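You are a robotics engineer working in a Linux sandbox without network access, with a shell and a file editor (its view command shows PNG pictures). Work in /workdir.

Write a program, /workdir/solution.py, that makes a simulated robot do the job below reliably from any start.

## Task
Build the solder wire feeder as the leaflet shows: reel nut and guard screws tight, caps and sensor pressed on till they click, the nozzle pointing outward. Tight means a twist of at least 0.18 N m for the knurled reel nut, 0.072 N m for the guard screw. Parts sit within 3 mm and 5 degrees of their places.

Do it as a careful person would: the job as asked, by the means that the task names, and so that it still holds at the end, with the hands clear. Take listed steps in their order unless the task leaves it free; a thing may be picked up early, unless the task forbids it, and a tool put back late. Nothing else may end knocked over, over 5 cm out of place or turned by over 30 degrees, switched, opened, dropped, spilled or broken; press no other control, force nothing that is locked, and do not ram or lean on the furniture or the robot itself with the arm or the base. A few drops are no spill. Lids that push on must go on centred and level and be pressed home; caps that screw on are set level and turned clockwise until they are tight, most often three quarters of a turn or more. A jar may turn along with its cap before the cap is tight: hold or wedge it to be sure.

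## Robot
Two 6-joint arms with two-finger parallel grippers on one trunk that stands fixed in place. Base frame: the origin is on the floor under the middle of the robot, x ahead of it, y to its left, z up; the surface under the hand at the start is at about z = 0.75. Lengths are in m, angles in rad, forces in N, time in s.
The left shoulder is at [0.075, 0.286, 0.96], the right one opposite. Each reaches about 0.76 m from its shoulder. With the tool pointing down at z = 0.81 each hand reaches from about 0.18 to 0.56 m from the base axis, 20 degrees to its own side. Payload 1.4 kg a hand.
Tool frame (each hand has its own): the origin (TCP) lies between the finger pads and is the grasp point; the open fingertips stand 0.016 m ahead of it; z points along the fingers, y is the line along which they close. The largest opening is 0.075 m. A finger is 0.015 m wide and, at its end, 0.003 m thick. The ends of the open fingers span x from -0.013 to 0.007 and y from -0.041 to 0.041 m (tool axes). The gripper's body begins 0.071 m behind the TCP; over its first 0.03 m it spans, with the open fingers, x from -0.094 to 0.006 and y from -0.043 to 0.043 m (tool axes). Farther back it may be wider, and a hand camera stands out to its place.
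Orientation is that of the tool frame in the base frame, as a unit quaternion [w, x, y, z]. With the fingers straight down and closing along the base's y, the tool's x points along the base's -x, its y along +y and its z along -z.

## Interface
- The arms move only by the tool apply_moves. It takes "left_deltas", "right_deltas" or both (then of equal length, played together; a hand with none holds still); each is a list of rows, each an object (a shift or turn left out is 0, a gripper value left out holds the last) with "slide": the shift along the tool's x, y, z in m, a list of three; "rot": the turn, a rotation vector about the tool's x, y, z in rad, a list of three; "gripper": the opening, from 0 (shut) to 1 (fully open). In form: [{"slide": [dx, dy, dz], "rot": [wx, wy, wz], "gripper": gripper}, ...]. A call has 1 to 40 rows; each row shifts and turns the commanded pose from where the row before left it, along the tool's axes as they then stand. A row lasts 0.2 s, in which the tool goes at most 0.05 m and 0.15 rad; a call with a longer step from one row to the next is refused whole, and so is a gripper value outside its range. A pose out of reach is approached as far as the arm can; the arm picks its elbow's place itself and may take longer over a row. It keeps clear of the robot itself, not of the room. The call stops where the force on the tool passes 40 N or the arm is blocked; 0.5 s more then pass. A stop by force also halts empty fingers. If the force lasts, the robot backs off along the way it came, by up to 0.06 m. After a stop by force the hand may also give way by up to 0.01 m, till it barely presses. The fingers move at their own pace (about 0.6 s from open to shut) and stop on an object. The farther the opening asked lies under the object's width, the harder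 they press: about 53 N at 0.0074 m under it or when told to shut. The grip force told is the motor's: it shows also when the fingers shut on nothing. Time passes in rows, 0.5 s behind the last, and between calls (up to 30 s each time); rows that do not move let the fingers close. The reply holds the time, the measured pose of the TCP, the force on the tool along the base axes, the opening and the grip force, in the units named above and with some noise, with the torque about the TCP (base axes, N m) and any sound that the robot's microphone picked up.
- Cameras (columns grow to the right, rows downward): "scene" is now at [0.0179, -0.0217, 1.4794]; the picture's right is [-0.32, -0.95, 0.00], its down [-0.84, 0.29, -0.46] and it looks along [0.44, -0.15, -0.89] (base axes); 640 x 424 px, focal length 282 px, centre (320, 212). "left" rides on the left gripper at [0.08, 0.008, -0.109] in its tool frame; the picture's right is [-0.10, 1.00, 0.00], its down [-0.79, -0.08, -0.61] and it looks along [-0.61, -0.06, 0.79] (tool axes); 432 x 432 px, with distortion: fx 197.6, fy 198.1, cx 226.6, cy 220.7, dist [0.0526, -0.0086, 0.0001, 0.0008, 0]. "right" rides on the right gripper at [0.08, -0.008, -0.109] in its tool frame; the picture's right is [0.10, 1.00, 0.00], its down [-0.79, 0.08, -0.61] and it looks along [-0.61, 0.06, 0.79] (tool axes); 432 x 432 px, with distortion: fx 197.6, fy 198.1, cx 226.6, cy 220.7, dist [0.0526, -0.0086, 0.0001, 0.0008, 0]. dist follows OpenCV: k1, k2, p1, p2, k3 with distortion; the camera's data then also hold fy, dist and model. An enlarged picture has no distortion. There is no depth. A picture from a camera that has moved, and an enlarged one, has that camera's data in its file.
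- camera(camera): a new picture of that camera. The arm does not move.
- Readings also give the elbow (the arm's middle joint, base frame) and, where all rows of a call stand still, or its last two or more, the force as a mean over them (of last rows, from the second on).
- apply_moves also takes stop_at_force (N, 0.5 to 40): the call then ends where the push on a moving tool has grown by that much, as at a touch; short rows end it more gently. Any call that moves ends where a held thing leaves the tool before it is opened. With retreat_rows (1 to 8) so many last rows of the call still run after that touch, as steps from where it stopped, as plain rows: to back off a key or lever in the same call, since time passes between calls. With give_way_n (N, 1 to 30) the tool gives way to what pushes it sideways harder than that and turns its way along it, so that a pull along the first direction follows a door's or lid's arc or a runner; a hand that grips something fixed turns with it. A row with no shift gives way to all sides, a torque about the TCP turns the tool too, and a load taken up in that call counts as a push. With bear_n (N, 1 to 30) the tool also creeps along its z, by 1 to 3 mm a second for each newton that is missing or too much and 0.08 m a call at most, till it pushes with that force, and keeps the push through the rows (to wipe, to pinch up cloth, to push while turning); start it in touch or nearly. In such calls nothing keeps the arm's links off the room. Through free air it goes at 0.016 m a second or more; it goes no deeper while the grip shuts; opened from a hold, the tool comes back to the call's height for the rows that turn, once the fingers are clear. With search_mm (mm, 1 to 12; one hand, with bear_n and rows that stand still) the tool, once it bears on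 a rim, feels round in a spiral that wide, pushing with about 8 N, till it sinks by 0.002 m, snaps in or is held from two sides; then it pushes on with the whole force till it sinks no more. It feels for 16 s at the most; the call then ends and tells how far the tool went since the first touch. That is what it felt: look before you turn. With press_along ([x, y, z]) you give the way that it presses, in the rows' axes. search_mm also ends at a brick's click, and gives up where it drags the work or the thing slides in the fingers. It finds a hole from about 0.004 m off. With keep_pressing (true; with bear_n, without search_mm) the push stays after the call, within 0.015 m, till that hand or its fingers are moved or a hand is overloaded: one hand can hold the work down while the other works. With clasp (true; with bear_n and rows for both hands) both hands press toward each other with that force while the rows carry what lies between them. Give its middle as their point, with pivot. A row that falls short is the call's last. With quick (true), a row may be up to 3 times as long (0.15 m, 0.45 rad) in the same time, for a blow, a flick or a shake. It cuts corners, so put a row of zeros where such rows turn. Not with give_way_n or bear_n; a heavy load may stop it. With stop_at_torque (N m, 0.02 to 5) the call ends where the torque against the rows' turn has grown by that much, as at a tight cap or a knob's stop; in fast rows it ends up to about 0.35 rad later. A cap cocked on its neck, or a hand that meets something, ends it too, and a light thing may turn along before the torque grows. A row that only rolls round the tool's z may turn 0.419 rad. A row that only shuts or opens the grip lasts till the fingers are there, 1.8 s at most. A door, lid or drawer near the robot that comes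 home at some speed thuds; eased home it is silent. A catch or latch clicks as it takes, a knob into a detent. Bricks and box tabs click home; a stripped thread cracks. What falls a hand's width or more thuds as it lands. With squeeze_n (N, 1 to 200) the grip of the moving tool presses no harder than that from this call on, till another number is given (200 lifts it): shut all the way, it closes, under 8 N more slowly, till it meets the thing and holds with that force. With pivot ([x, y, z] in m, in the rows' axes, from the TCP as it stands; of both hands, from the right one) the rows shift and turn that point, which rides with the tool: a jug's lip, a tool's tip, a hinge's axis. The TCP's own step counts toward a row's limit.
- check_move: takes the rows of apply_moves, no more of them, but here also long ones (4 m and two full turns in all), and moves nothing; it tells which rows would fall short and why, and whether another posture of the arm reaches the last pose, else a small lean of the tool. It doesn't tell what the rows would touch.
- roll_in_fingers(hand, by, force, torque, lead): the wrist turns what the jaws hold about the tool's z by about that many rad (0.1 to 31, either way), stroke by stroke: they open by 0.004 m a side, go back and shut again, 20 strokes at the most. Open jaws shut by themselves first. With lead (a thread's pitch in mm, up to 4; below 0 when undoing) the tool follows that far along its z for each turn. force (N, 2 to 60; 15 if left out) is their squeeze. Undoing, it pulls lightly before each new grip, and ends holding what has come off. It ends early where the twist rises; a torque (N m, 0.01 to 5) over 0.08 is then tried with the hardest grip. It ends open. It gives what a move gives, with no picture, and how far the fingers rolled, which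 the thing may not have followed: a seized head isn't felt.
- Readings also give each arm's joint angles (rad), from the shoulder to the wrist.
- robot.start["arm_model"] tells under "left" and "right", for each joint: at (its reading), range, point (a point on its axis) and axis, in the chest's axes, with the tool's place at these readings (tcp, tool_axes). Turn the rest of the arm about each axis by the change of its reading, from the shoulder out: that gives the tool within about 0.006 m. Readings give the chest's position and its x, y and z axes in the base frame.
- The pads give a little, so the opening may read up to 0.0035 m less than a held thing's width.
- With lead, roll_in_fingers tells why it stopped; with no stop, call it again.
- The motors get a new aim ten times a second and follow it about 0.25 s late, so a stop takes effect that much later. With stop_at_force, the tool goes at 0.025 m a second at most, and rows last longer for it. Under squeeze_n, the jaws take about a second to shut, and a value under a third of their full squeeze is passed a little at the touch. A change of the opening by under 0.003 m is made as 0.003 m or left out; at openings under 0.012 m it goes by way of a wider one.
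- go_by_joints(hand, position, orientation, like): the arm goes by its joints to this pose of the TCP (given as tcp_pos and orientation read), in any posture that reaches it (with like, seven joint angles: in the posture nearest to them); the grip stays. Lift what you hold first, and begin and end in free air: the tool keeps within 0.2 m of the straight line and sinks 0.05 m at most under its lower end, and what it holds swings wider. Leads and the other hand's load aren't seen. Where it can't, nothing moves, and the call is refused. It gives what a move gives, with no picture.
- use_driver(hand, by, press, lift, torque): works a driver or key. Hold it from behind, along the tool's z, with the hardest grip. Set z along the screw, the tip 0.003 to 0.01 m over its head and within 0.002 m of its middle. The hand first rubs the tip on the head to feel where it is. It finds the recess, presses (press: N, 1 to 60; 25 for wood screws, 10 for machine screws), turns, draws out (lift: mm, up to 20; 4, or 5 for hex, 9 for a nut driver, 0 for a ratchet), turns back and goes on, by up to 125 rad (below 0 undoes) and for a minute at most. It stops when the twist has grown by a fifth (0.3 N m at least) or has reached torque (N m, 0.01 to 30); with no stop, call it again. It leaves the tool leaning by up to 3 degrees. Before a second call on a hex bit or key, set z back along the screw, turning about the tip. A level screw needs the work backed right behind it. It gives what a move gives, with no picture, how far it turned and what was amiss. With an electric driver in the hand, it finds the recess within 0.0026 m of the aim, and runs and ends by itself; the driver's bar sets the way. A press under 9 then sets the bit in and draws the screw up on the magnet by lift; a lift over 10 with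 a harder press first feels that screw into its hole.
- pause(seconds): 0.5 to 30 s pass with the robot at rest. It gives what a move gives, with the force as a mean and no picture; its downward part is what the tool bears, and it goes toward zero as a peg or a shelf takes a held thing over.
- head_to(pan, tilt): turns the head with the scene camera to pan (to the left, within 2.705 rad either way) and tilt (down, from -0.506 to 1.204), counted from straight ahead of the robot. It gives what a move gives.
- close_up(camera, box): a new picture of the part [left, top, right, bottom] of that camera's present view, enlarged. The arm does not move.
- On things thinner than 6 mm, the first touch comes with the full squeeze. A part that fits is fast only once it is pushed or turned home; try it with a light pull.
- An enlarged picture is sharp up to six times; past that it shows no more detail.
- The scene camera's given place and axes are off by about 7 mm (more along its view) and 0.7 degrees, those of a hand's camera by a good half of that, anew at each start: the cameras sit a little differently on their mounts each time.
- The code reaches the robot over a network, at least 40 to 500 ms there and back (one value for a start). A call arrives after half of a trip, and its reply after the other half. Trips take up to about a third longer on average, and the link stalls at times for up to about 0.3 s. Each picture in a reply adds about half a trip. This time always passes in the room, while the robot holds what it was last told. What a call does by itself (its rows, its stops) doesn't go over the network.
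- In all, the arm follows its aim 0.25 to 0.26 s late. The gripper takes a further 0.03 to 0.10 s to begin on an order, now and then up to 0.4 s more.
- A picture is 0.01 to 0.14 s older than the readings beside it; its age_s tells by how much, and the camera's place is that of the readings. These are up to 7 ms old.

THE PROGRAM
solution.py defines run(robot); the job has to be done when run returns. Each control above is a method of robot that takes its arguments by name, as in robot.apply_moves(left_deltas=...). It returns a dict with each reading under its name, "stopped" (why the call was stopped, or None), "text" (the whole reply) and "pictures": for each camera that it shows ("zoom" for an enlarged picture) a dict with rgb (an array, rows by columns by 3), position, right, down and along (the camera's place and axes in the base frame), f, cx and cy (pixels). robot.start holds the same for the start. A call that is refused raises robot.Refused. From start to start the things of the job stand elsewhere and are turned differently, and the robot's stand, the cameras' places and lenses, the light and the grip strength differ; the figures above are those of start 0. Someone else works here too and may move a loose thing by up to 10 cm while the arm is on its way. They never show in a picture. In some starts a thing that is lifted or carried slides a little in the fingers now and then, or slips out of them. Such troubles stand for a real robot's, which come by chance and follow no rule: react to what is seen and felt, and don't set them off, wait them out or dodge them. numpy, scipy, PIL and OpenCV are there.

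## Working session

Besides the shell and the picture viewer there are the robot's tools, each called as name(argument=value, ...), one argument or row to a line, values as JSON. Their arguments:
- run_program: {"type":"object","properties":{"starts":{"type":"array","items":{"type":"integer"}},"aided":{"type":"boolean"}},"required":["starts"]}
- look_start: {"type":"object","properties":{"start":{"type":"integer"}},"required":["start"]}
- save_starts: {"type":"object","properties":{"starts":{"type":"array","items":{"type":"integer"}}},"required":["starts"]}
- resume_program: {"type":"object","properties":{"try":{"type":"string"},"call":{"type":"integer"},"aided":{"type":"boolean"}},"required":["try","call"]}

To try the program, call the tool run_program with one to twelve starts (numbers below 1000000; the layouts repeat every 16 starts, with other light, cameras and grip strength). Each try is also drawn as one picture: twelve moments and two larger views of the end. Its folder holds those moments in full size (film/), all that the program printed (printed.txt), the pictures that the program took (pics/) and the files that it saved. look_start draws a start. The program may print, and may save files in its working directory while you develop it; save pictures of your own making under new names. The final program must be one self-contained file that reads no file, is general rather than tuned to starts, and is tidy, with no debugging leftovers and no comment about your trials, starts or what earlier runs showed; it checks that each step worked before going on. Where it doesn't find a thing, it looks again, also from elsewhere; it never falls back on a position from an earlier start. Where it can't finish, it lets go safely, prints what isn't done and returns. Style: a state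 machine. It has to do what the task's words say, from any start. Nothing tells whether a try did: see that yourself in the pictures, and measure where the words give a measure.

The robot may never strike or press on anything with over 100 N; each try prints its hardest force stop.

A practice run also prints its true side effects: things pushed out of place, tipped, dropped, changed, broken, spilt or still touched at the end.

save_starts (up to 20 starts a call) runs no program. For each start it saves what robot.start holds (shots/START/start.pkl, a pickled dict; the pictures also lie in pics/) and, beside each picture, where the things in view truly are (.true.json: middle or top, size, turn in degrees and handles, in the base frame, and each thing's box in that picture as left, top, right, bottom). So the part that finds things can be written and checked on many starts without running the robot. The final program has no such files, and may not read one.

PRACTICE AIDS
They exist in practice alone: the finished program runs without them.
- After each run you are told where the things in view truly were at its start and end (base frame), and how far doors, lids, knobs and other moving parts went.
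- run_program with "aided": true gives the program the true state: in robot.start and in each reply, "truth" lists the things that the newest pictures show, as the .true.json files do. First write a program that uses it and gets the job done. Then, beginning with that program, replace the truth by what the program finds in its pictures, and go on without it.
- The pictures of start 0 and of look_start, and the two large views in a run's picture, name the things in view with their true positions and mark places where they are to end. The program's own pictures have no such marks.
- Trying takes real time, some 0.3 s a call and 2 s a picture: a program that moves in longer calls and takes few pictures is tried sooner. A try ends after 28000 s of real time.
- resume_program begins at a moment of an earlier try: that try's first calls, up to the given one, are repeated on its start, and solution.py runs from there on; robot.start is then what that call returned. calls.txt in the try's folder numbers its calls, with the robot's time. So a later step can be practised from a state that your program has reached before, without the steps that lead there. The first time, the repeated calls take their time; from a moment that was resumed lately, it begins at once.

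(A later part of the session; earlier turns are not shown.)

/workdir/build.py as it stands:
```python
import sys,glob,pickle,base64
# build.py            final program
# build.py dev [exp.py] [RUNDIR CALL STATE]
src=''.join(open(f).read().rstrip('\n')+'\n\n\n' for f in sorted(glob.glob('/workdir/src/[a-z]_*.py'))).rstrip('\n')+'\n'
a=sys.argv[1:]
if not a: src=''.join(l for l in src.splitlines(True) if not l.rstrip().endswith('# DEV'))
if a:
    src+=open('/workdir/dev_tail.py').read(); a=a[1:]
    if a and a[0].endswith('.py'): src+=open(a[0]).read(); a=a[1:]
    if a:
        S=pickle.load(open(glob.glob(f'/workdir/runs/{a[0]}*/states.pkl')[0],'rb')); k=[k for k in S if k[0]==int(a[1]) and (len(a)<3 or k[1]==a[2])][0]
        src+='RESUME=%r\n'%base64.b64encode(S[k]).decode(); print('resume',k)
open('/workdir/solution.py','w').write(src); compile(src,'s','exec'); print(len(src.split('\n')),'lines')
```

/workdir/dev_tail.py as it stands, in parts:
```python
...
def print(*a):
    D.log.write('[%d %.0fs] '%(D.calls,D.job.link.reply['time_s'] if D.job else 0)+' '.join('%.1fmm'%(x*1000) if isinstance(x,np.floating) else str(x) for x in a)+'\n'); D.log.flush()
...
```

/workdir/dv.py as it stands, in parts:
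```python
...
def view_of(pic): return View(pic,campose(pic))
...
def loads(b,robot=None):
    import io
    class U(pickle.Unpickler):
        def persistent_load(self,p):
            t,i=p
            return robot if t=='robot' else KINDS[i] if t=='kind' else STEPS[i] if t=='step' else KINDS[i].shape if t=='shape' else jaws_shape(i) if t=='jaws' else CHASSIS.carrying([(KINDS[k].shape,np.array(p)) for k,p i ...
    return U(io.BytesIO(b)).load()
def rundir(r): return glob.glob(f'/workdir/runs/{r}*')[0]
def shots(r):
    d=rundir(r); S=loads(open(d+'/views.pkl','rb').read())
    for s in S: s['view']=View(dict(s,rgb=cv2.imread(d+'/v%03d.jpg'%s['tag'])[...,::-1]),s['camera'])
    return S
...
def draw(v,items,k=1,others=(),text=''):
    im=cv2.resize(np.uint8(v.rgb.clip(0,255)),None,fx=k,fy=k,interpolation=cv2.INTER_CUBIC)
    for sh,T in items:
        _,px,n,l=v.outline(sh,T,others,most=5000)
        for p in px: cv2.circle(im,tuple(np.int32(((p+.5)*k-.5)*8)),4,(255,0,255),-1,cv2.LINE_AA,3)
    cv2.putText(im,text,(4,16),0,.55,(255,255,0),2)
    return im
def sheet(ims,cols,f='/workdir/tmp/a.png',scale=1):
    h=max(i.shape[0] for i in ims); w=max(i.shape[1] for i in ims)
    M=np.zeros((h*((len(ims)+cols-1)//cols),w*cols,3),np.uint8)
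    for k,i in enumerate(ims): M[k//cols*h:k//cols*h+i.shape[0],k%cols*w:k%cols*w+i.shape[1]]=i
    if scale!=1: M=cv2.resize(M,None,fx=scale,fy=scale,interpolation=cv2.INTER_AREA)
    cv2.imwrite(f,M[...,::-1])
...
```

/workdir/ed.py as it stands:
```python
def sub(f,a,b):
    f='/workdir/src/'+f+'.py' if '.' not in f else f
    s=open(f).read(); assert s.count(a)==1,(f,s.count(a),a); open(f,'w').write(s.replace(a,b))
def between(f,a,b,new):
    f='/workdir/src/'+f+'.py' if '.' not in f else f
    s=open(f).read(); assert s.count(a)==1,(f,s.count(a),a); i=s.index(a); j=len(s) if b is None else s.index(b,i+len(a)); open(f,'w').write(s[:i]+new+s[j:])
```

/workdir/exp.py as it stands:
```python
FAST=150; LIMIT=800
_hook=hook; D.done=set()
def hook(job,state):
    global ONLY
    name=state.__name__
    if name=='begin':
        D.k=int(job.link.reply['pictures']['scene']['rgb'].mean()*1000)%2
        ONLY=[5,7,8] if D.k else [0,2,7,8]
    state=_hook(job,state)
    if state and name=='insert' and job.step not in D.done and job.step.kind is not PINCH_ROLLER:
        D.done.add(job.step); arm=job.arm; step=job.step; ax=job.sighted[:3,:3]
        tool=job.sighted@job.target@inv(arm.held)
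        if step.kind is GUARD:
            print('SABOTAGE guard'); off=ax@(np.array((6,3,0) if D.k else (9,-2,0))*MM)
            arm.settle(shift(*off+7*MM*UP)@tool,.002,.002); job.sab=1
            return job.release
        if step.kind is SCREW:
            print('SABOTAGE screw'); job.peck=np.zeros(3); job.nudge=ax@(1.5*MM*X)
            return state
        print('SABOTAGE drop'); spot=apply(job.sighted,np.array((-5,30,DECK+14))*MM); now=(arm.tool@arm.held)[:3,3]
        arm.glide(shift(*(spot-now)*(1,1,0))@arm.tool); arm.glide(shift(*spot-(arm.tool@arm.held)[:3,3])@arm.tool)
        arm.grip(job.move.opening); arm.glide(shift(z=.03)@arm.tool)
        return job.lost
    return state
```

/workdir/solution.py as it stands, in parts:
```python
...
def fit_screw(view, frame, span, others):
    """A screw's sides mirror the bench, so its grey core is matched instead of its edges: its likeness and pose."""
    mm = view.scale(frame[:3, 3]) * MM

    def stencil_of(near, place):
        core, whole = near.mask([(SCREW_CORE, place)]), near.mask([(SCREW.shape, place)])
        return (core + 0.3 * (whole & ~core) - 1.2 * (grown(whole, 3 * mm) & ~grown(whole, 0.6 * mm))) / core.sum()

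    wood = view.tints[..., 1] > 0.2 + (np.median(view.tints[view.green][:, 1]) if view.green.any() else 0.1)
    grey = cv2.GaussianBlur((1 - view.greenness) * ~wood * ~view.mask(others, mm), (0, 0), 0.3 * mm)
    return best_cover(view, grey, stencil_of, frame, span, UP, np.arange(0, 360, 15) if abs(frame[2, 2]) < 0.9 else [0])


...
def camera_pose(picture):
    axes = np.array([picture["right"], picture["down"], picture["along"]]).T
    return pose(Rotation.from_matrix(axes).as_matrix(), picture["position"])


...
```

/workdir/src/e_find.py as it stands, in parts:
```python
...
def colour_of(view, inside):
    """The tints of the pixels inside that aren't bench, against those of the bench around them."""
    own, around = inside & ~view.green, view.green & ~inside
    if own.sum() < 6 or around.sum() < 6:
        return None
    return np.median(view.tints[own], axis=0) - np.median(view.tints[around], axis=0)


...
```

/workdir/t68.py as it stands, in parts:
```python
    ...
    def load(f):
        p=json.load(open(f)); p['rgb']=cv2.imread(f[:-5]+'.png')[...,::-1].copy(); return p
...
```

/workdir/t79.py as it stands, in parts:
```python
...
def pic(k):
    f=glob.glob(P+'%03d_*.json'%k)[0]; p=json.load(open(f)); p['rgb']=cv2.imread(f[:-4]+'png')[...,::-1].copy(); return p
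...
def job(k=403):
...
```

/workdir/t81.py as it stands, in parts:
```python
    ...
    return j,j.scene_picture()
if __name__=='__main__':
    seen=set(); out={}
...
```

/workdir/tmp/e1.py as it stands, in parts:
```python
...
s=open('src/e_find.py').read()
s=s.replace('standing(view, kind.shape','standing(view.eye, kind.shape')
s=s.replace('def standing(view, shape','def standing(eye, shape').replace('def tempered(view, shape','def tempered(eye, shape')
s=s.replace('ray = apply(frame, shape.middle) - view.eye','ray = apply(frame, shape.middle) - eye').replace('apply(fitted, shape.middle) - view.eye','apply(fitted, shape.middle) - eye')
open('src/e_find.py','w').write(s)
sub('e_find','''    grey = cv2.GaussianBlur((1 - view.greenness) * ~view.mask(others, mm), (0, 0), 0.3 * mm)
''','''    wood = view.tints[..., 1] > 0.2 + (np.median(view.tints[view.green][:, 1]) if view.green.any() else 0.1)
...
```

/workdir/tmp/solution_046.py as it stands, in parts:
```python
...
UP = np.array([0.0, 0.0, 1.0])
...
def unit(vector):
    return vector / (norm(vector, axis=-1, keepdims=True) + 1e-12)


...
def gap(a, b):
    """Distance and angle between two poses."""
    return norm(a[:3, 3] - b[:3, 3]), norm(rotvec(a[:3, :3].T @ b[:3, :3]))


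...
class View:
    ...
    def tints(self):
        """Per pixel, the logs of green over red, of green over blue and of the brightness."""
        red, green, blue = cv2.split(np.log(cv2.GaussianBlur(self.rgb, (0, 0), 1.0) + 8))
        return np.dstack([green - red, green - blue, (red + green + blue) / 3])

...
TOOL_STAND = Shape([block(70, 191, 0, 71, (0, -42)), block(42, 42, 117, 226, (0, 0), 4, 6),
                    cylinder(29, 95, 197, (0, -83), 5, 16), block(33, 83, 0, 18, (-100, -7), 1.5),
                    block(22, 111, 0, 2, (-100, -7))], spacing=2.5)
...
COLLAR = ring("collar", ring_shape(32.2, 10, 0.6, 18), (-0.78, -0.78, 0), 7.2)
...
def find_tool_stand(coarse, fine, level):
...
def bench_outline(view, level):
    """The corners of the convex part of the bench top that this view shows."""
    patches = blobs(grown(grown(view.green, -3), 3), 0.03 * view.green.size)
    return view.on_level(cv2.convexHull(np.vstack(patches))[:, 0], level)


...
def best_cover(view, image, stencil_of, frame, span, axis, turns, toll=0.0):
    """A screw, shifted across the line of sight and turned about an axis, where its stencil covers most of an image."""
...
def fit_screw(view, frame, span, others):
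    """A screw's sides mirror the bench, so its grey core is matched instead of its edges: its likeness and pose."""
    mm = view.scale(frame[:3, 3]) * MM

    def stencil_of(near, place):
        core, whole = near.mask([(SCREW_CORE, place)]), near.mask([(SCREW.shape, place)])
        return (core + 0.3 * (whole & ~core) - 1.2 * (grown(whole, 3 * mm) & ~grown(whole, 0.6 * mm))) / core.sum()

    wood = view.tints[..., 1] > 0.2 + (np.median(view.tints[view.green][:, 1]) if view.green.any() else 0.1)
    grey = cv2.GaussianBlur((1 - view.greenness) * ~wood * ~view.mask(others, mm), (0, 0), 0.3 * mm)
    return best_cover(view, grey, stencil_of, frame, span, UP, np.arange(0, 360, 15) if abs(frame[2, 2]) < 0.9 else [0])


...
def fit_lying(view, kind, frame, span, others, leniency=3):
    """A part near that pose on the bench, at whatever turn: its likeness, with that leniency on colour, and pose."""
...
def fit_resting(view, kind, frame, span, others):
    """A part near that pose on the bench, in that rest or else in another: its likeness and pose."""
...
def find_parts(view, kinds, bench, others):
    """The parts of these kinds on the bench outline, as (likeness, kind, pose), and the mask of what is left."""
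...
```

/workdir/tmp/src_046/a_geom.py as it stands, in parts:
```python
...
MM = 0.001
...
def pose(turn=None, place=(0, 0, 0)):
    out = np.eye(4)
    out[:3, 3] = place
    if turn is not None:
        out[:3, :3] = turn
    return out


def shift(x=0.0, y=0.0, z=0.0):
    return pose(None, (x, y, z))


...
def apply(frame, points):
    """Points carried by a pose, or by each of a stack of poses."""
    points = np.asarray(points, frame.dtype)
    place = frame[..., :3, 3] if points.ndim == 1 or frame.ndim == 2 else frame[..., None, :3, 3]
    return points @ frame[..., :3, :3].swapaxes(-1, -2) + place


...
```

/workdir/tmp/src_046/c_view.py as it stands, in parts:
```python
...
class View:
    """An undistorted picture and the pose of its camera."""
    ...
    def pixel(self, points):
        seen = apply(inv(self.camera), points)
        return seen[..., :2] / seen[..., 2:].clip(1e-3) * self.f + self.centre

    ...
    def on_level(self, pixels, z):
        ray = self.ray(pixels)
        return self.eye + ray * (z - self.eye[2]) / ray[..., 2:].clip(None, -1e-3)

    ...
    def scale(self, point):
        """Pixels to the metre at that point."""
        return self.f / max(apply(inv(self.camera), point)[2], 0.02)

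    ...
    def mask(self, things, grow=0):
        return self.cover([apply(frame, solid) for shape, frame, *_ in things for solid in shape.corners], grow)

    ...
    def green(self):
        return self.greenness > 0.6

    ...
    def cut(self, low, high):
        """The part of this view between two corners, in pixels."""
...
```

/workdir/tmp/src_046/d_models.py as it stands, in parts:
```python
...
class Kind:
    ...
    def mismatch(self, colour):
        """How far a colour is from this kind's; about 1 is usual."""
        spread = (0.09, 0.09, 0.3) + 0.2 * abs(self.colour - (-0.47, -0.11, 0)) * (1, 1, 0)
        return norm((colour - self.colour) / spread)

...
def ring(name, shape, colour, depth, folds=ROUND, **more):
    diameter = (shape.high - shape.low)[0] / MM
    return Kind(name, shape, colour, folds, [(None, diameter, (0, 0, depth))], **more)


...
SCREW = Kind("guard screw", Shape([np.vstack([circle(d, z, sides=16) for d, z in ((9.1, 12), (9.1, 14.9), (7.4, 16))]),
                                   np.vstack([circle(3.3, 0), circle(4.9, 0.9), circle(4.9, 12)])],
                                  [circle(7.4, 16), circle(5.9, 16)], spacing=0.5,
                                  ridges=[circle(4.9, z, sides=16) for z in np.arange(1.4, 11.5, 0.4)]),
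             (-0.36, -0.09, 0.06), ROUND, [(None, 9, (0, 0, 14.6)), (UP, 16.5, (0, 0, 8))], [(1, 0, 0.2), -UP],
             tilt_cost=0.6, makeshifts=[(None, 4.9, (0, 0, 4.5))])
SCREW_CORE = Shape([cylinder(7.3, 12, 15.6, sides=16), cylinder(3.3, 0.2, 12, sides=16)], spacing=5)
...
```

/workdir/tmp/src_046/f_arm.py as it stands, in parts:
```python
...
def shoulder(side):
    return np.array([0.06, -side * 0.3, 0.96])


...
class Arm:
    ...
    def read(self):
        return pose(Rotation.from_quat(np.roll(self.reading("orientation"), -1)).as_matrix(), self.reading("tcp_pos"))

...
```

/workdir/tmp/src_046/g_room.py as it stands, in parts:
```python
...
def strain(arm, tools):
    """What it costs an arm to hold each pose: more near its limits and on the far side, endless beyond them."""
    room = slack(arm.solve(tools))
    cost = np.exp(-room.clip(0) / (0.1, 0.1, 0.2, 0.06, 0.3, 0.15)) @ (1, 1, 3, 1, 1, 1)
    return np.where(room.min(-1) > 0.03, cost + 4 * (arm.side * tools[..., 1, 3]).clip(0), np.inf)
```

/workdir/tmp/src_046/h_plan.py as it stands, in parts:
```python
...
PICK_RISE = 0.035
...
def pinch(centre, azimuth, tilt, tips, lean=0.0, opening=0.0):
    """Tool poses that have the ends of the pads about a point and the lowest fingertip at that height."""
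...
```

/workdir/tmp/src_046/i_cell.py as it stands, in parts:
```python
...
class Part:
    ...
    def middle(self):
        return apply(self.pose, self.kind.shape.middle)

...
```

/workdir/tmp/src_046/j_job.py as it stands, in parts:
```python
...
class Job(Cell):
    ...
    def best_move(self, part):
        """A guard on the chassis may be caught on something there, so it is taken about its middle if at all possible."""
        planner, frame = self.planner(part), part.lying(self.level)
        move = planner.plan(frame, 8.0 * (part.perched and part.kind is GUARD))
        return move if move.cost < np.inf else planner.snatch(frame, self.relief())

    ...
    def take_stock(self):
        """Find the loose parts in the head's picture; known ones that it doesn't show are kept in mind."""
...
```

View /workdir/tmp/a.png

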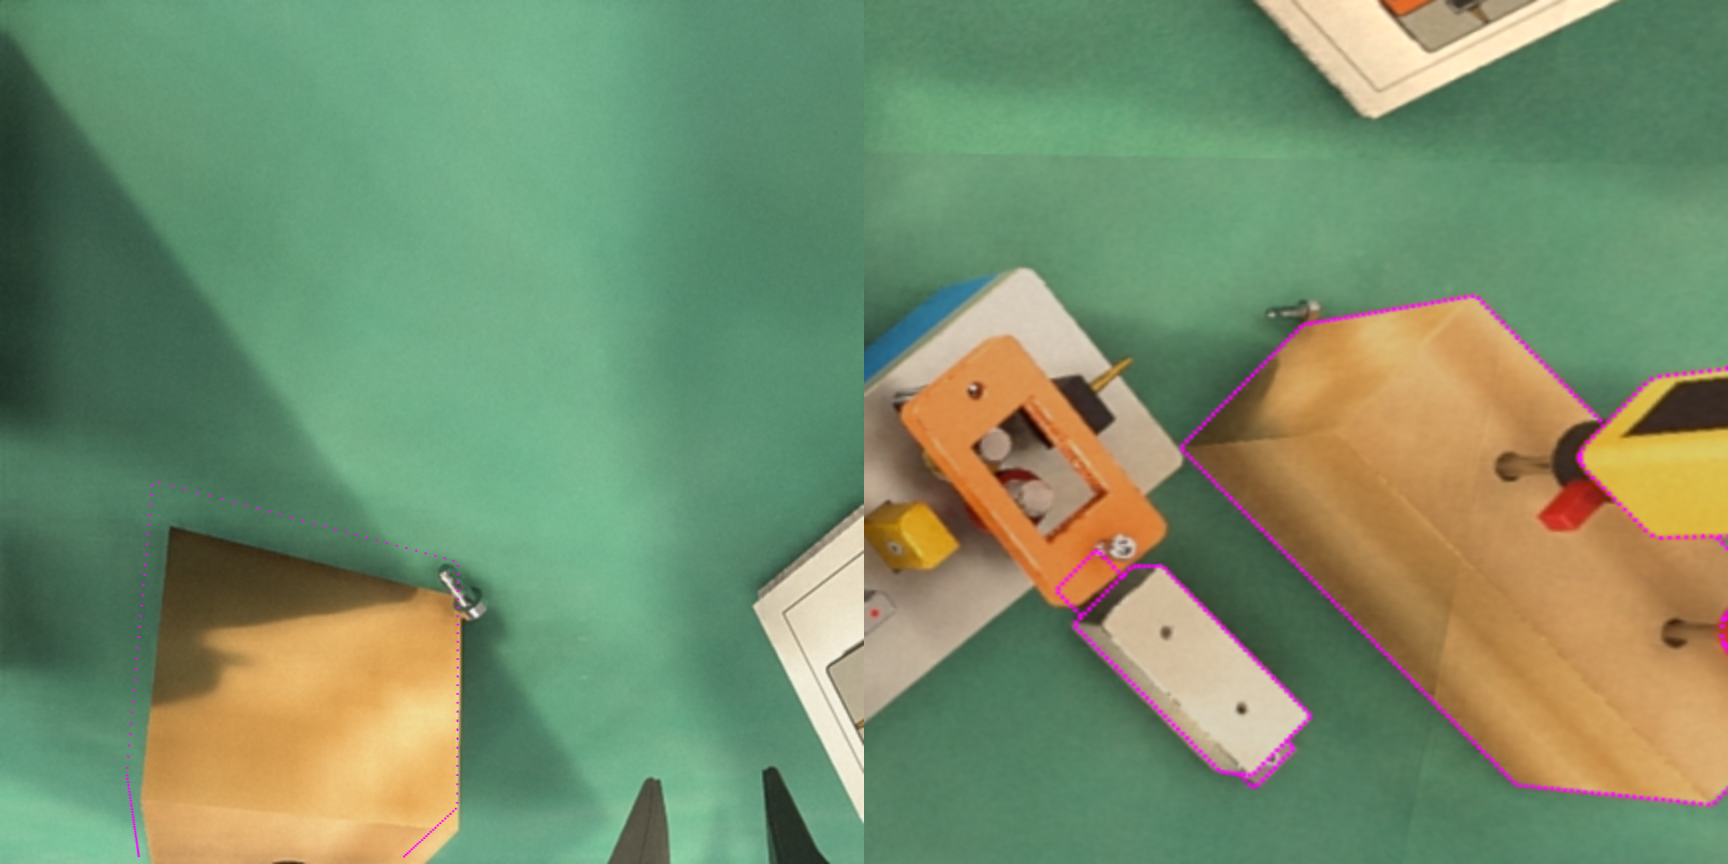

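```bash
cd /workdir && export OMP_NUM_THREADS=1 && cat > t83.py <<'E'
from t79 import *
np.set_printoptions(precision=3,suppress=True)
t=time.time(); j=job(); print(time.time()-t); j.take_stock(); print(time.time()-t)
p=[p for p in j.loose if p.kind is SCREW][0]; print(p.middle,shoulder(1),norm(p.middle[:2]-shoulder(1)[:2]),apply(inv(j.stand),p.middle)*1000,p.pose[:3,2])
print('seen before at',view_of(pic(367)).on_level((250,200),0.753))
m=j.best_move(p); print(m.cost,m.arm and m.arm.name,m.width,m.askew is not None,time.time()-t)
if m.arm: T=p.pose@m.approach; print(T, degrees(np.arccos(-T[2,2])))
a=j.arms[0]
for tilt in (30,35,40,44,50,55,60,65):
    az=radians(np.arange(0,360,5)); T=pinch(p.middle,az,radians(tilt)+0*az,0.751); c=strain(a,T); c2=strain(a,shift(z=PICK_RISE)@T)
    print(tilt,[(int(degrees(x)),round(float(max(y,z)),1)) for x,y,z in zip(az,c,c2) if max(y,z)<np.inf])
E
python t83.py
```

```text
stand q 0.8151439650089606 [0.698 0.031 0.748] 44.89110116662093 chassis 0.9288027542789583 [0.48  0.003 0.761]
32.491978883743286
34.89968514442444
[0.675 0.098 0.754] [ 0.06 -0.3   0.96] 0.7330804354667545 [31.327 63.006  6.549] [0.975 0.106 0.196]
seen before at [0.579 0.097 0.753]
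8.818384994467753 left 0.013900000000000003 True 36.48909258842468
[[-0.565  0.621  0.543  0.668]
 [ 0.445  0.784 -0.433  0.103]
 [-0.695 -0.003 -0.719  0.768]
 [ 0.     0.     0.     1.   ]] 44.00026680588713
30 []
35 []
40 []
44 []
50 []
55 []
60 []
65 [(20, 2.1), (25, 1.6), (29, 1.4), (35, 1.4), (40, 1.5), (45, 2.0)]
```

```bash
cd /workdir && export OMP_NUM_THREADS=1 && grep -n "keep_view" src/*.py *.py | grep -v "^t[0-9]" | cut -c1-220; ls runs/*/views.pkl | tr '\n' ' '; python - <<'E'
from dv import *
S=loads(open(rundir('042_start97')+'/views.pkl','rb').read())
from collections import Counter
print(Counter(s.get('what') or s.get('name') for s in S)); print([list(s) for s in S[:3]])
E
sed -n '/def greenness/,/def from_above/p' src/c_view.py; cat dev.py 2>/dev/null | head -60
```

```text
src/i_cell.py:231:        keep_view("check", view, pose=fit.pose, q=fit.quality, **fit.args)  # DEV
cramp.py:10:        print('   WIDTH %.1f planned %.1f'%(w*1000,j.move.width*1000)); keep_view('grip',self.look(apply(self.tool,[(0,0,0.012)]),0.02))
dev_tail.py:50:def keep_view(name,view,**data):
dev_tail.py:60:        print('   lying',kind.name,'%.2f'%s,delta(kind.nearest_turn(T,frame),frame,kind.shape.middle)); keep_view('lying',view,kind=kind,shape=kind.shape,start=frame,pose=T,others=others,q=s)
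dev_tail.py:65:    print('   perched',kind.name,'%.2f'%s,(inv(D.job.chassis)@T)[:3,3]*1000,degrees(rotvec(inv(D.job.chassis)@T)),true_rel(D.job,kind,T[:3,3])); keep_view('perched',view,kind=kind,shape=kind.shape,start=gu
dev_tail.py:70:    print('   held',kind.name,'%.2f w%.1f'%(F.quality,view.width*1000),delta(F.pose,expected,kind.shape.middle,tool[:3,:3])); keep_view('held',view,kind=kind,shape=kind.shape,start=expected,pose=F.pose,oth
dev_tail.py:75:    T=_fp(view,expected,jaws,tool); keep_view('show',view,kind=SCREW,shape=SCREW.shape,start=expected,pose=expected if T is None else T,others=[(jaws,tool,0)],q=T is not None,held=inv(tool)@expected); retu
dev_tail.py:83:    keep_view('chassis',fit.view,pose=fit.pose,q=fit.quality,**fit.args); _learn(self,arm,fit)
dev_tail.py:88:    if r is None: F=D.last; print('   chassis NOT SEEN %.2f %d'%(F.quality,F.length)); keep_view('nochassis',F.view,pose=F.pose,q=F.quality,**F.args)
e2.py:16:    print('  ',name,'%.2f'%fit.quality,delta(fit.pose,place)); keep_view(name,view,pose=fit.pose,q=fit.quality,**fit.args); return fit.pose
e3.py:16:    print('  ',name,'%.2f'%fit.quality,delta(fit.pose,place)); keep_view(name,view,pose=fit.pose,q=fit.quality,**fit.args); return fit.pose
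p2.py:81:        keep_view("check", view, pose=fit.pose, q=fit.quality, **fit.args)
p8.py:33:    L=[l+'  # DEV' if re.match(r'\s*(print\(|keep_view)',l) and 'DEV' not in l and 'Stopped:' not in l and 'is built' not in l else l for l in L]
p8.py:44:    print('   perched',kind.name,'%.2f'%s,(inv(D.job.chassis)@T)[:3,3]*1000,degrees(rotvec(inv(D.job.chassis)@T)),true_rel(D.job,kind,T[:3,3])); keep_view('perched',view,kind=kind,shape=kind.shape,start=guesses[
runs/012_start13/views.pkl runs/013_start13/views.pkl runs/014_start13/views.pkl runs/015_start13/views.pkl runs/016_start13/views.pkl runs/017_start13/views.pkl runs/018_start13/views.pkl runs/021_start49/views.pkl runs/021_start50/views.pkl runs/021_start58/views.pkl runs/021_start60/views.pkl runs/023_start49/views.pkl runs/023_start50/views.pkl runs/023_start58/views.pkl runs/023_start60/views.pkl runs/024_start48/views.pkl runs/024_start51/views.pkl runs/024_start52/views.pkl runs/024_start53/views.pkl runs/025_start53/views.pkl runs/026_start53/views.pkl runs/027_start52/views.pkl runs/028_start51/views.pkl runs/029_start51/views.pkl runs/030_start53/views.pkl runs/031_start52/views.pkl runs/032_start53/views.pkl runs/033_start64/views.pkl runs/033_start67/views.pkl runs/033_start68/views.pkl runs/033_start69/views.pkl runs/036_start70/views.pkl runs/036_start71/views.pkl runs/036_start72/views.pkl runs/036_start80/views.pkl runs/037_start80/views.pkl runs/038_start73/views.pkl runs/038_start75/views.pkl runs/038_start77/views.pkl runs/038_start78/views.pkl runs/039_start80/views.pkl runs/040_start80/views.pkl runs/041_start79/views.pkl runs/041_start81/views.pkl runs/041_start83/views.pkl runs/041_start86/views.pkl runs/042_start102/views.pkl runs/042_start95/views.pkl runs/042_start97/views.pkl runs/042_start99/views.pkl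 runs/044_start118/views.pkl runs/044_start14/views.pkl runs/044_start22/views.pkl runs/044_start6/views.pkl Counter({'chassis': 45, 'lying': 30, 'check': 24, 'held': 19, 'show': 2})
[['pose', 'q', 'shape', 'start', 'others', 'name', 'tag', 'f', 'cx', 'cy', 'camera', 'tool', 'width'], ['pose', 'q', 'shape', 'start', 'others', 'name', 'tag', 'f', 'cx', 'cy', 'camera', 'tool', 'width'], ['pose', 'q', 'shape', 'start', 'others', 'name', 'tag', 'f', 'cx', 'cy', 'camera', 'tool', 'width']]
    def greenness(self):
        """Per pixel, about 1 on the bare green bench top and about 0 on anything else."""
        over_red, over_blue = self.tints[..., 0], self.tints[..., 1]
        likely = (over_blue > -0.08) & (over_blue < 0.5)
        sample = over_red[likely & (over_red > 0.25)]
        return likely * (over_red / (np.median(sample) if sample.size else 0.45)).clip(0, 1)

    @cached_property
    def green(self):
        return self.greenness > 0.6

    def from_above(self, low, high, level, step):
```

```bash
cd /workdir && export OMP_NUM_THREADS=1 && cat > t84.py <<'E'
from dv import *
np.set_printoptions(precision=2,suppress=True)
def feats(view,place,others):
    middle=apply(place,SCREW.shape.middle); half=0.03*view.scale(middle); view=view.cut(view.pixel(middle)-half,view.pixel(middle)+half)
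    mm=view.scale(middle)*MM; part=[(SCREW.shape,place)]
    known=view.mask(others,mm); ring=view.mask(part,4*mm)&~view.mask(part,1.5*mm)
    c=colour_of(view,view.mask([(SCREW_CORE,place)])&~known)
    free=ring&~known
    return (99 if c is None else SCREW.mismatch(c)),(view.green[free].mean() if free.any() else -1),free.sum()/max(ring.sum(),1),c
if __name__=='__main__':
    rows=[]
    for d in sorted(glob.glob('runs/0[34]*/views.pkl')):
        if d<'runs/033': continue
        r=d.split('/')[1]
        try: S=loads(open(d,'rb').read())
        except Exception as e: print(r,'skip'); continue
        for s in S:
            if s['name']=='lying' and s['kind'] is SCREW and s['q']>0.4:
                v=View(dict(s,rgb=cv2.imread(rundir(r)+'/v%03d.jpg'%s['tag'])[...,::-1]),s['camera'])
                rows.append((r,s['tag'],s['q'],*feats(v,s['pose'],s['others']),v,s['pose']))
    print(len(rows)); M=np.array([x[3:6] for x in rows]); print(np.percentile(M,[0,2,5,25,50,75,95,98,100],axis=0))
    bad=sorted(rows,key=lambda x:-x[3])[:12]+sorted(rows,key=lambda x:x[4])[:12]
    sheet([cv2.resize(draw(x[7],[(SCREW.shape,x[8])],text='q%.2f m%.1f g%.2f f%.2f'%x[2:6]),(250,250)) for x in bad],6)
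E
time python t84.py
```

```text
203
[[ 0.4   0.8   0.21]
 [ 0.46  0.86  0.43]
 [ 0.53  0.91  0.56]
 [ 0.78  1.    1.  ]
 [ 0.95  1.    1.  ]
 [ 1.16  1.    1.  ]
 [ 2.49  1.    1.  ]
 [99.    1.    1.  ]
 [99.    1.    1.  ]]
real	0m20.220s
user	0m16.598s
sys	0m3.506s
```

View /workdir/tmp/a.png

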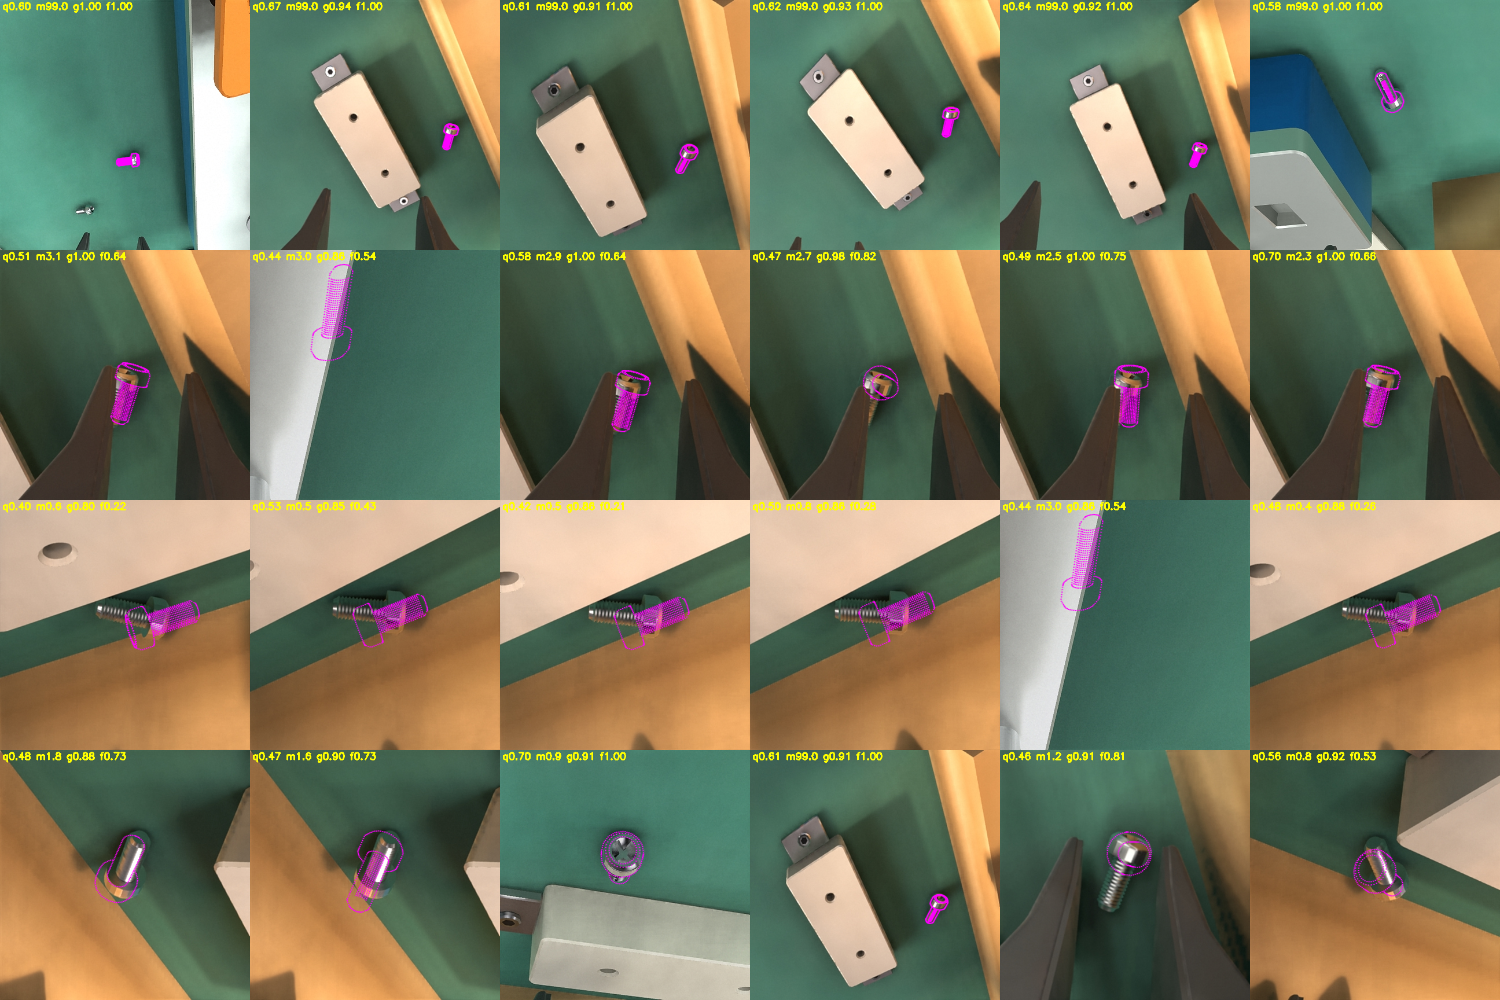

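```bash
cd /workdir && export OMP_NUM_THREADS=1 && PYTHONPATH=. python - <<'E'
from ed import *
sub('e_find','''    return best_cover(view, grey, stencil_of, frame, span, UP, np.arange(0, 360, 15) if abs(frame[2, 2]) < 0.9 else [0])
''','''    score, place = best_cover(view, grey, stencil_of, frame, span, UP, np.arange(0, 360 if abs(frame[2, 2]) < 0.9 else 1, 15))
    ring = view.mask([(SCREW.shape, place)], 4 * mm) & ~view.mask([(SCREW.shape, place)], 1.5 * mm) & ~known
    colour = colour_of(view, view.mask([(SCREW_CORE, place)]) & ~known)
    plausible = colour is not None and SCREW.mismatch(colour) < 5 and view.green[ring].sum() > 0.55 * ring.sum()
    return score * plausible, place
''')
sub('e_find','''    grey = cv2.GaussianBlur((1 - view.greenness) * ~wood * ~view.mask(others, mm), (0, 0), 0.3 * mm)
''','''    known = view.mask(others, mm)
    grey = cv2.GaussianBlur((1 - view.greenness) * ~wood * ~known, (0, 0), 0.3 * mm)
''')
E
cat > t85.py <<'E'
from dv import *
import importlib.util
sp=importlib.util.spec_from_file_location('old','tmp/solution_046.py'); old=importlib.util.module_from_spec(sp); sp.loader.exec_module(old)
from t79 import pic
rng=np.random.default_rng(0)
for k in (531,533,548,550,633,638,573,575,577,589,591,593):
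    v=view_of(pic(k)); c=v.on_level(v.size/2,0.753); c[2]=0.75; others=[]
    if k in(531,533,548,550,633,638):
        m=v.tints[...,1]<-0.35; px=np.argwhere(m).mean(0)[::-1]; p=v.on_level(px,0.757); p[2]=0.75
        others=[(COLLAR.shape,shift(*p+unit(p-c)*0.007),MM)]
    fr=shift(*c)@SCREW.rests[0]
    a=old.fit_resting(v,old.SCREW,fr,0.02,others)[0]; b=fit_resting(v,SCREW,fr,0.02,others)[0]
    print(k,'old %.2f new %.2f'%(a,b),end='; ',flush=True)
print()
n=lost=0
for d in sorted(glob.glob('runs/0[34]*/views.pkl')):
    if d<'runs/038': continue
    r=d.split('/')[1]
    for s in loads(open(d,'rb').read()):
        if s['name']=='lying' and s['kind'] is SCREW and s['q']>0.4:
            v=View(dict(s,rgb=cv2.imread(rundir(r)+'/v%03d.jpg'%s['tag'])[...,::-1]),s['camera'])
            others=[o for o in s['others'] if gap(o[1],s['pose'])[0]>0.004]
            b,_=fit_lying(v,SCREW,s['pose'],0.003,others); n+=1
            if b==0: lost+=1; print('gated',r,s['tag'],s['q'])
print(n,lost)
D=pickle.load(open('tmp/surveys.pkl','rb'))
def mk(r,f,c,cam): return View(dict(rgb=r,f=f,cx=c[0]+.5,cy=c[1]+.5),cam)
for s in sorted(D,key=lambda s:(s%16,s)):
    coarse,fine=mk(*D[s][0]),mk(*D[s][1]); level=D[s][2]; bench=bench_outline(fine,level)
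    st=[(TOOL_STAND,find_tool_stand(coarse,fine,level).pose,MM)]
    a=old.find_parts(fine,[old.SCREW],bench,st)[0]; b=find_parts(fine,[SCREW],bench,st)[0]
    A=['%.2f'%x[0] for x in a]; B=['%.2f'%x[0] for x in b]
    print(s,A if A==B else ('CHANGED',[(q,x[2][:2,3].round(2).tolist()) for q,x in zip(A,a)],B),flush=True)
E
time python t85.py
```

```text
531 old 0.61 new 0.00; 533 old 0.63 new 0.00; 548 old 0.39 new 0.39; 550 old 0.53 new 0.00; 633 old 0.59 new 0.00; 638 old 0.58 new 0.22; 573 old 0.25 new 0.25; 575 old 0.41 new 0.00; 577 old 0.45 new 0.45; 589 old 0.03 new 0.00; 591 old 0.45 new 0.00; 593 old 0.32 new 0.00; 
127 0
48 ['0.83', '0.83', '0.62', '0.50', '0.45', '0.42']
64 ['0.86', '0.80', '0.61', '0.57', '0.48', '0.46']
80 ['0.81', '0.76', '0.66', '0.45', '0.43']
49 ['0.78', '0.65', '0.60', '0.47', '0.47', '0.43']
81 ['0.64', '0.64', '0.51', '0.48', '0.47']
97 ['0.65', '0.58', '0.55', '0.47', '0.45']
50 ['0.77', '0.65', '0.40']
98 ['0.75', '0.63']
51 ['0.70', '0.59', '0.56', '0.55', '0.48', '0.46']
67 ['0.64', '0.57', '0.53', '0.51', '0.43', '0.42']
83 ['0.69', '0.65', '0.61', '0.57', '0.50', '0.48']
52 ['0.63', '0.55', '0.49', '0.49', '0.46']
68 ['0.57', '0.56', '0.54', '0.41']
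100 ['0.64', '0.57', '0.53', '0.47', '0.47']
53 ['0.71', '0.62', '0.56', '0.51', '0.46', '0.41']
69 ['0.76', '0.70', '0.61', '0.55', '0.52', '0.44']
6 ['0.76', '0.62', '0.50', '0.49', '0.49', '0.48']
22 ['0.80', '0.69', '0.53', '0.51', '0.47', '0.44']
70 ['0.82', '0.67', '0.62', '0.44']
86 ['0.76', '0.59', '0.48', '0.45', '0.44', '0.44']
102 ['0.69', '0.64', '0.50', '0.49', '0.47', '0.44']
118 ['0.76', '0.73', '0.62', '0.54', '0.41', '0.41']
134 ['0.71', '0.67', '0.59', '0.52', '0.50', '0.46']
103 ['0.75', '0.69', '0.62', '0.62', '0.48', '0.41']
72 ['0.74', '0.55', '0.46', '0.45', '0.42']
104 ['0.67']
73 ['0.73', '0.63', '0.56', '0.42']
58 ['0.70', '0.57', '0.53', '0.46', '0.45', '0.44']
106 ['0.63', '0.61', '0.59', '0.48', '0.44', '0.42']
75 ['0.66', '0.61', '0.59', '0.40']
60 ['0.73']
108 ['0.72', '0.62', '0.53', '0.52', '0.52', '0.48']
77 ['0.62', '0.52', '0.41', '0.41']
14 ['0.69', '0.62', '0.48', '0.44', '0.44', '0.43']
78 ['0.66', '0.60']
110 ['0.67', '0.62', '0.45', '0.44', '0.44']
126 ['0.60', '0.57']
79 ['0.77', '0.60']
95 ['0.72', '0.61']
111 ['0.74', '0.70', '0.47', '0.40']
real	2m14.429s
user	2m11.701s
sys	0m2.683s
```

```bash
cd /workdir && export OMP_NUM_THREADS=1 && PYTHONPATH=. python - <<'E'
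from ed import *
sub('e_find','''    score, place = best_cover(view, grey, stencil_of, frame, span, UP, np.arange(0, 360 if abs(frame[2, 2]) < 0.9 else 1, 15))
''','''    turns = np.arange(0, 360, 15) if abs(frame[2, 2]) < 0.9 else [0]
    score, place = best_cover(view, grey, stencil_of, frame, span, UP, turns)
''')
sub('e_find','''    """A screw's sides mirror the bench, so its grey core is matched instead of its edges: its likeness and pose."""
''','''    """A screw's sides mirror the bench, so its grey core is matched instead of its edges: its likeness and pose.

    What is coloured, or hasn't bare bench round it, is a piece of something else."""
''')
E
python build.py && python - <<'E'
import solution as S, json, glob, cv2, numpy as np
f='runs/046_start104/pics/367_zoom'; p=json.load(open(f+'.json')); p['rgb']=cv2.imread(f+'.png')[...,::-1].copy(); v=S.View(p,S.camera_pose(p))
c=v.on_level(v.size/2,0.75); print(S.fit_resting(v,S.SCREW,S.shift(*c)@S.SCREW.rests[0],0.02,[])[0], S.fit_lying(v,S.SCREW,S.shift(*c)@S.SCREW.rests[1],0.02,[])[0])
v.rgb[:]=0; v=S.View(dict(p,rgb=0*p['rgb']),v.camera); print(S.fit_resting(v,S.SCREW,S.shift(*c)@S.SCREW.rests[0],0.02,[])[0])
E
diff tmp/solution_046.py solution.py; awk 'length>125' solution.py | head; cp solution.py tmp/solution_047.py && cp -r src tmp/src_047
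```

```text
2489 lines
0.6091107130050659 0.3595900237560272
-0.0
708,713c708,713
<     yellow = blobs((coarse.tints[..., 1] > 0.9) & (coarse.tints[..., 0] > -0.4), 100)
<     if not yellow:
<         return None
<     driver = coarse.on_level(yellow[0].mean(0), level + 0.17) - 0.17 * UP
<     guesses = sweep(coarse, TOOL_STAND, shift(*driver), radians(np.arange(0, 360, 5)), 0.04)[:2]
<     return best_fit(fine, TOOL_STAND, guesses, SURVEY_LEEWAY, 0.01)
---
>     """The stand under the yellow driver, which sunlight may bleach; None if nothing is that yellow."""
>     over_red, over_blue, guesses = coarse.tints[..., 0], coarse.tints[..., 1], []
>     for yellow in blobs((over_blue + 1.5 * over_red.clip(None, 0) > 0.38) & (over_red < 0.15), 120)[:3]:
>         driver = coarse.on_level(yellow.mean(0), level + 0.17) - 0.17 * UP
>         guesses += sweep(coarse, TOOL_STAND, shift(*driver), radians(np.arange(0, 360, 5)), 0.05)[:2]
>     return best_fit(fine, TOOL_STAND, guesses, SURVEY_LEEWAY, 0.01) if guesses else None
775c775,777
<     """A screw's sides mirror the bench, so its grey core is matched instead of its edges: its likeness and pose."""
---
>     """A screw's sides mirror the bench, so its grey core is matched instead of its edges: its likeness and pose.
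> 
>     What is coloured, or hasn't bare bench round it, is a piece of something else."""
783,784c785,792
<     grey = cv2.GaussianBlur((1 - view.greenness) * ~wood * ~view.mask(others, mm), (0, 0), 0.3 * mm)
<     return best_cover(view, grey, stencil_of, frame, span, UP, np.arange(0, 360, 15) if abs(frame[2, 2]) < 0.9 else [0])
---
>     known = view.mask(others, mm)
>     grey = cv2.GaussianBlur((1 - view.greenness) * ~wood * ~known, (0, 0), 0.3 * mm)
>     turns = np.arange(0, 360, 15) if abs(frame[2, 2]) < 0.9 else [0]
>     score, place = best_cover(view, grey, stencil_of, frame, span, UP, turns)
>     ring = view.mask([(SCREW.shape, place)], 4 * mm) & ~view.mask([(SCREW.shape, place)], 1.5 * mm) & ~known
>     colour = colour_of(view, view.mask([(SCREW_CORE, place)]) & ~known)
>     plausible = colour is not None and SCREW.mismatch(colour) < 5 and view.green[ring].sum() > 0.55 * ring.sum()
>     return score * plausible, place
```

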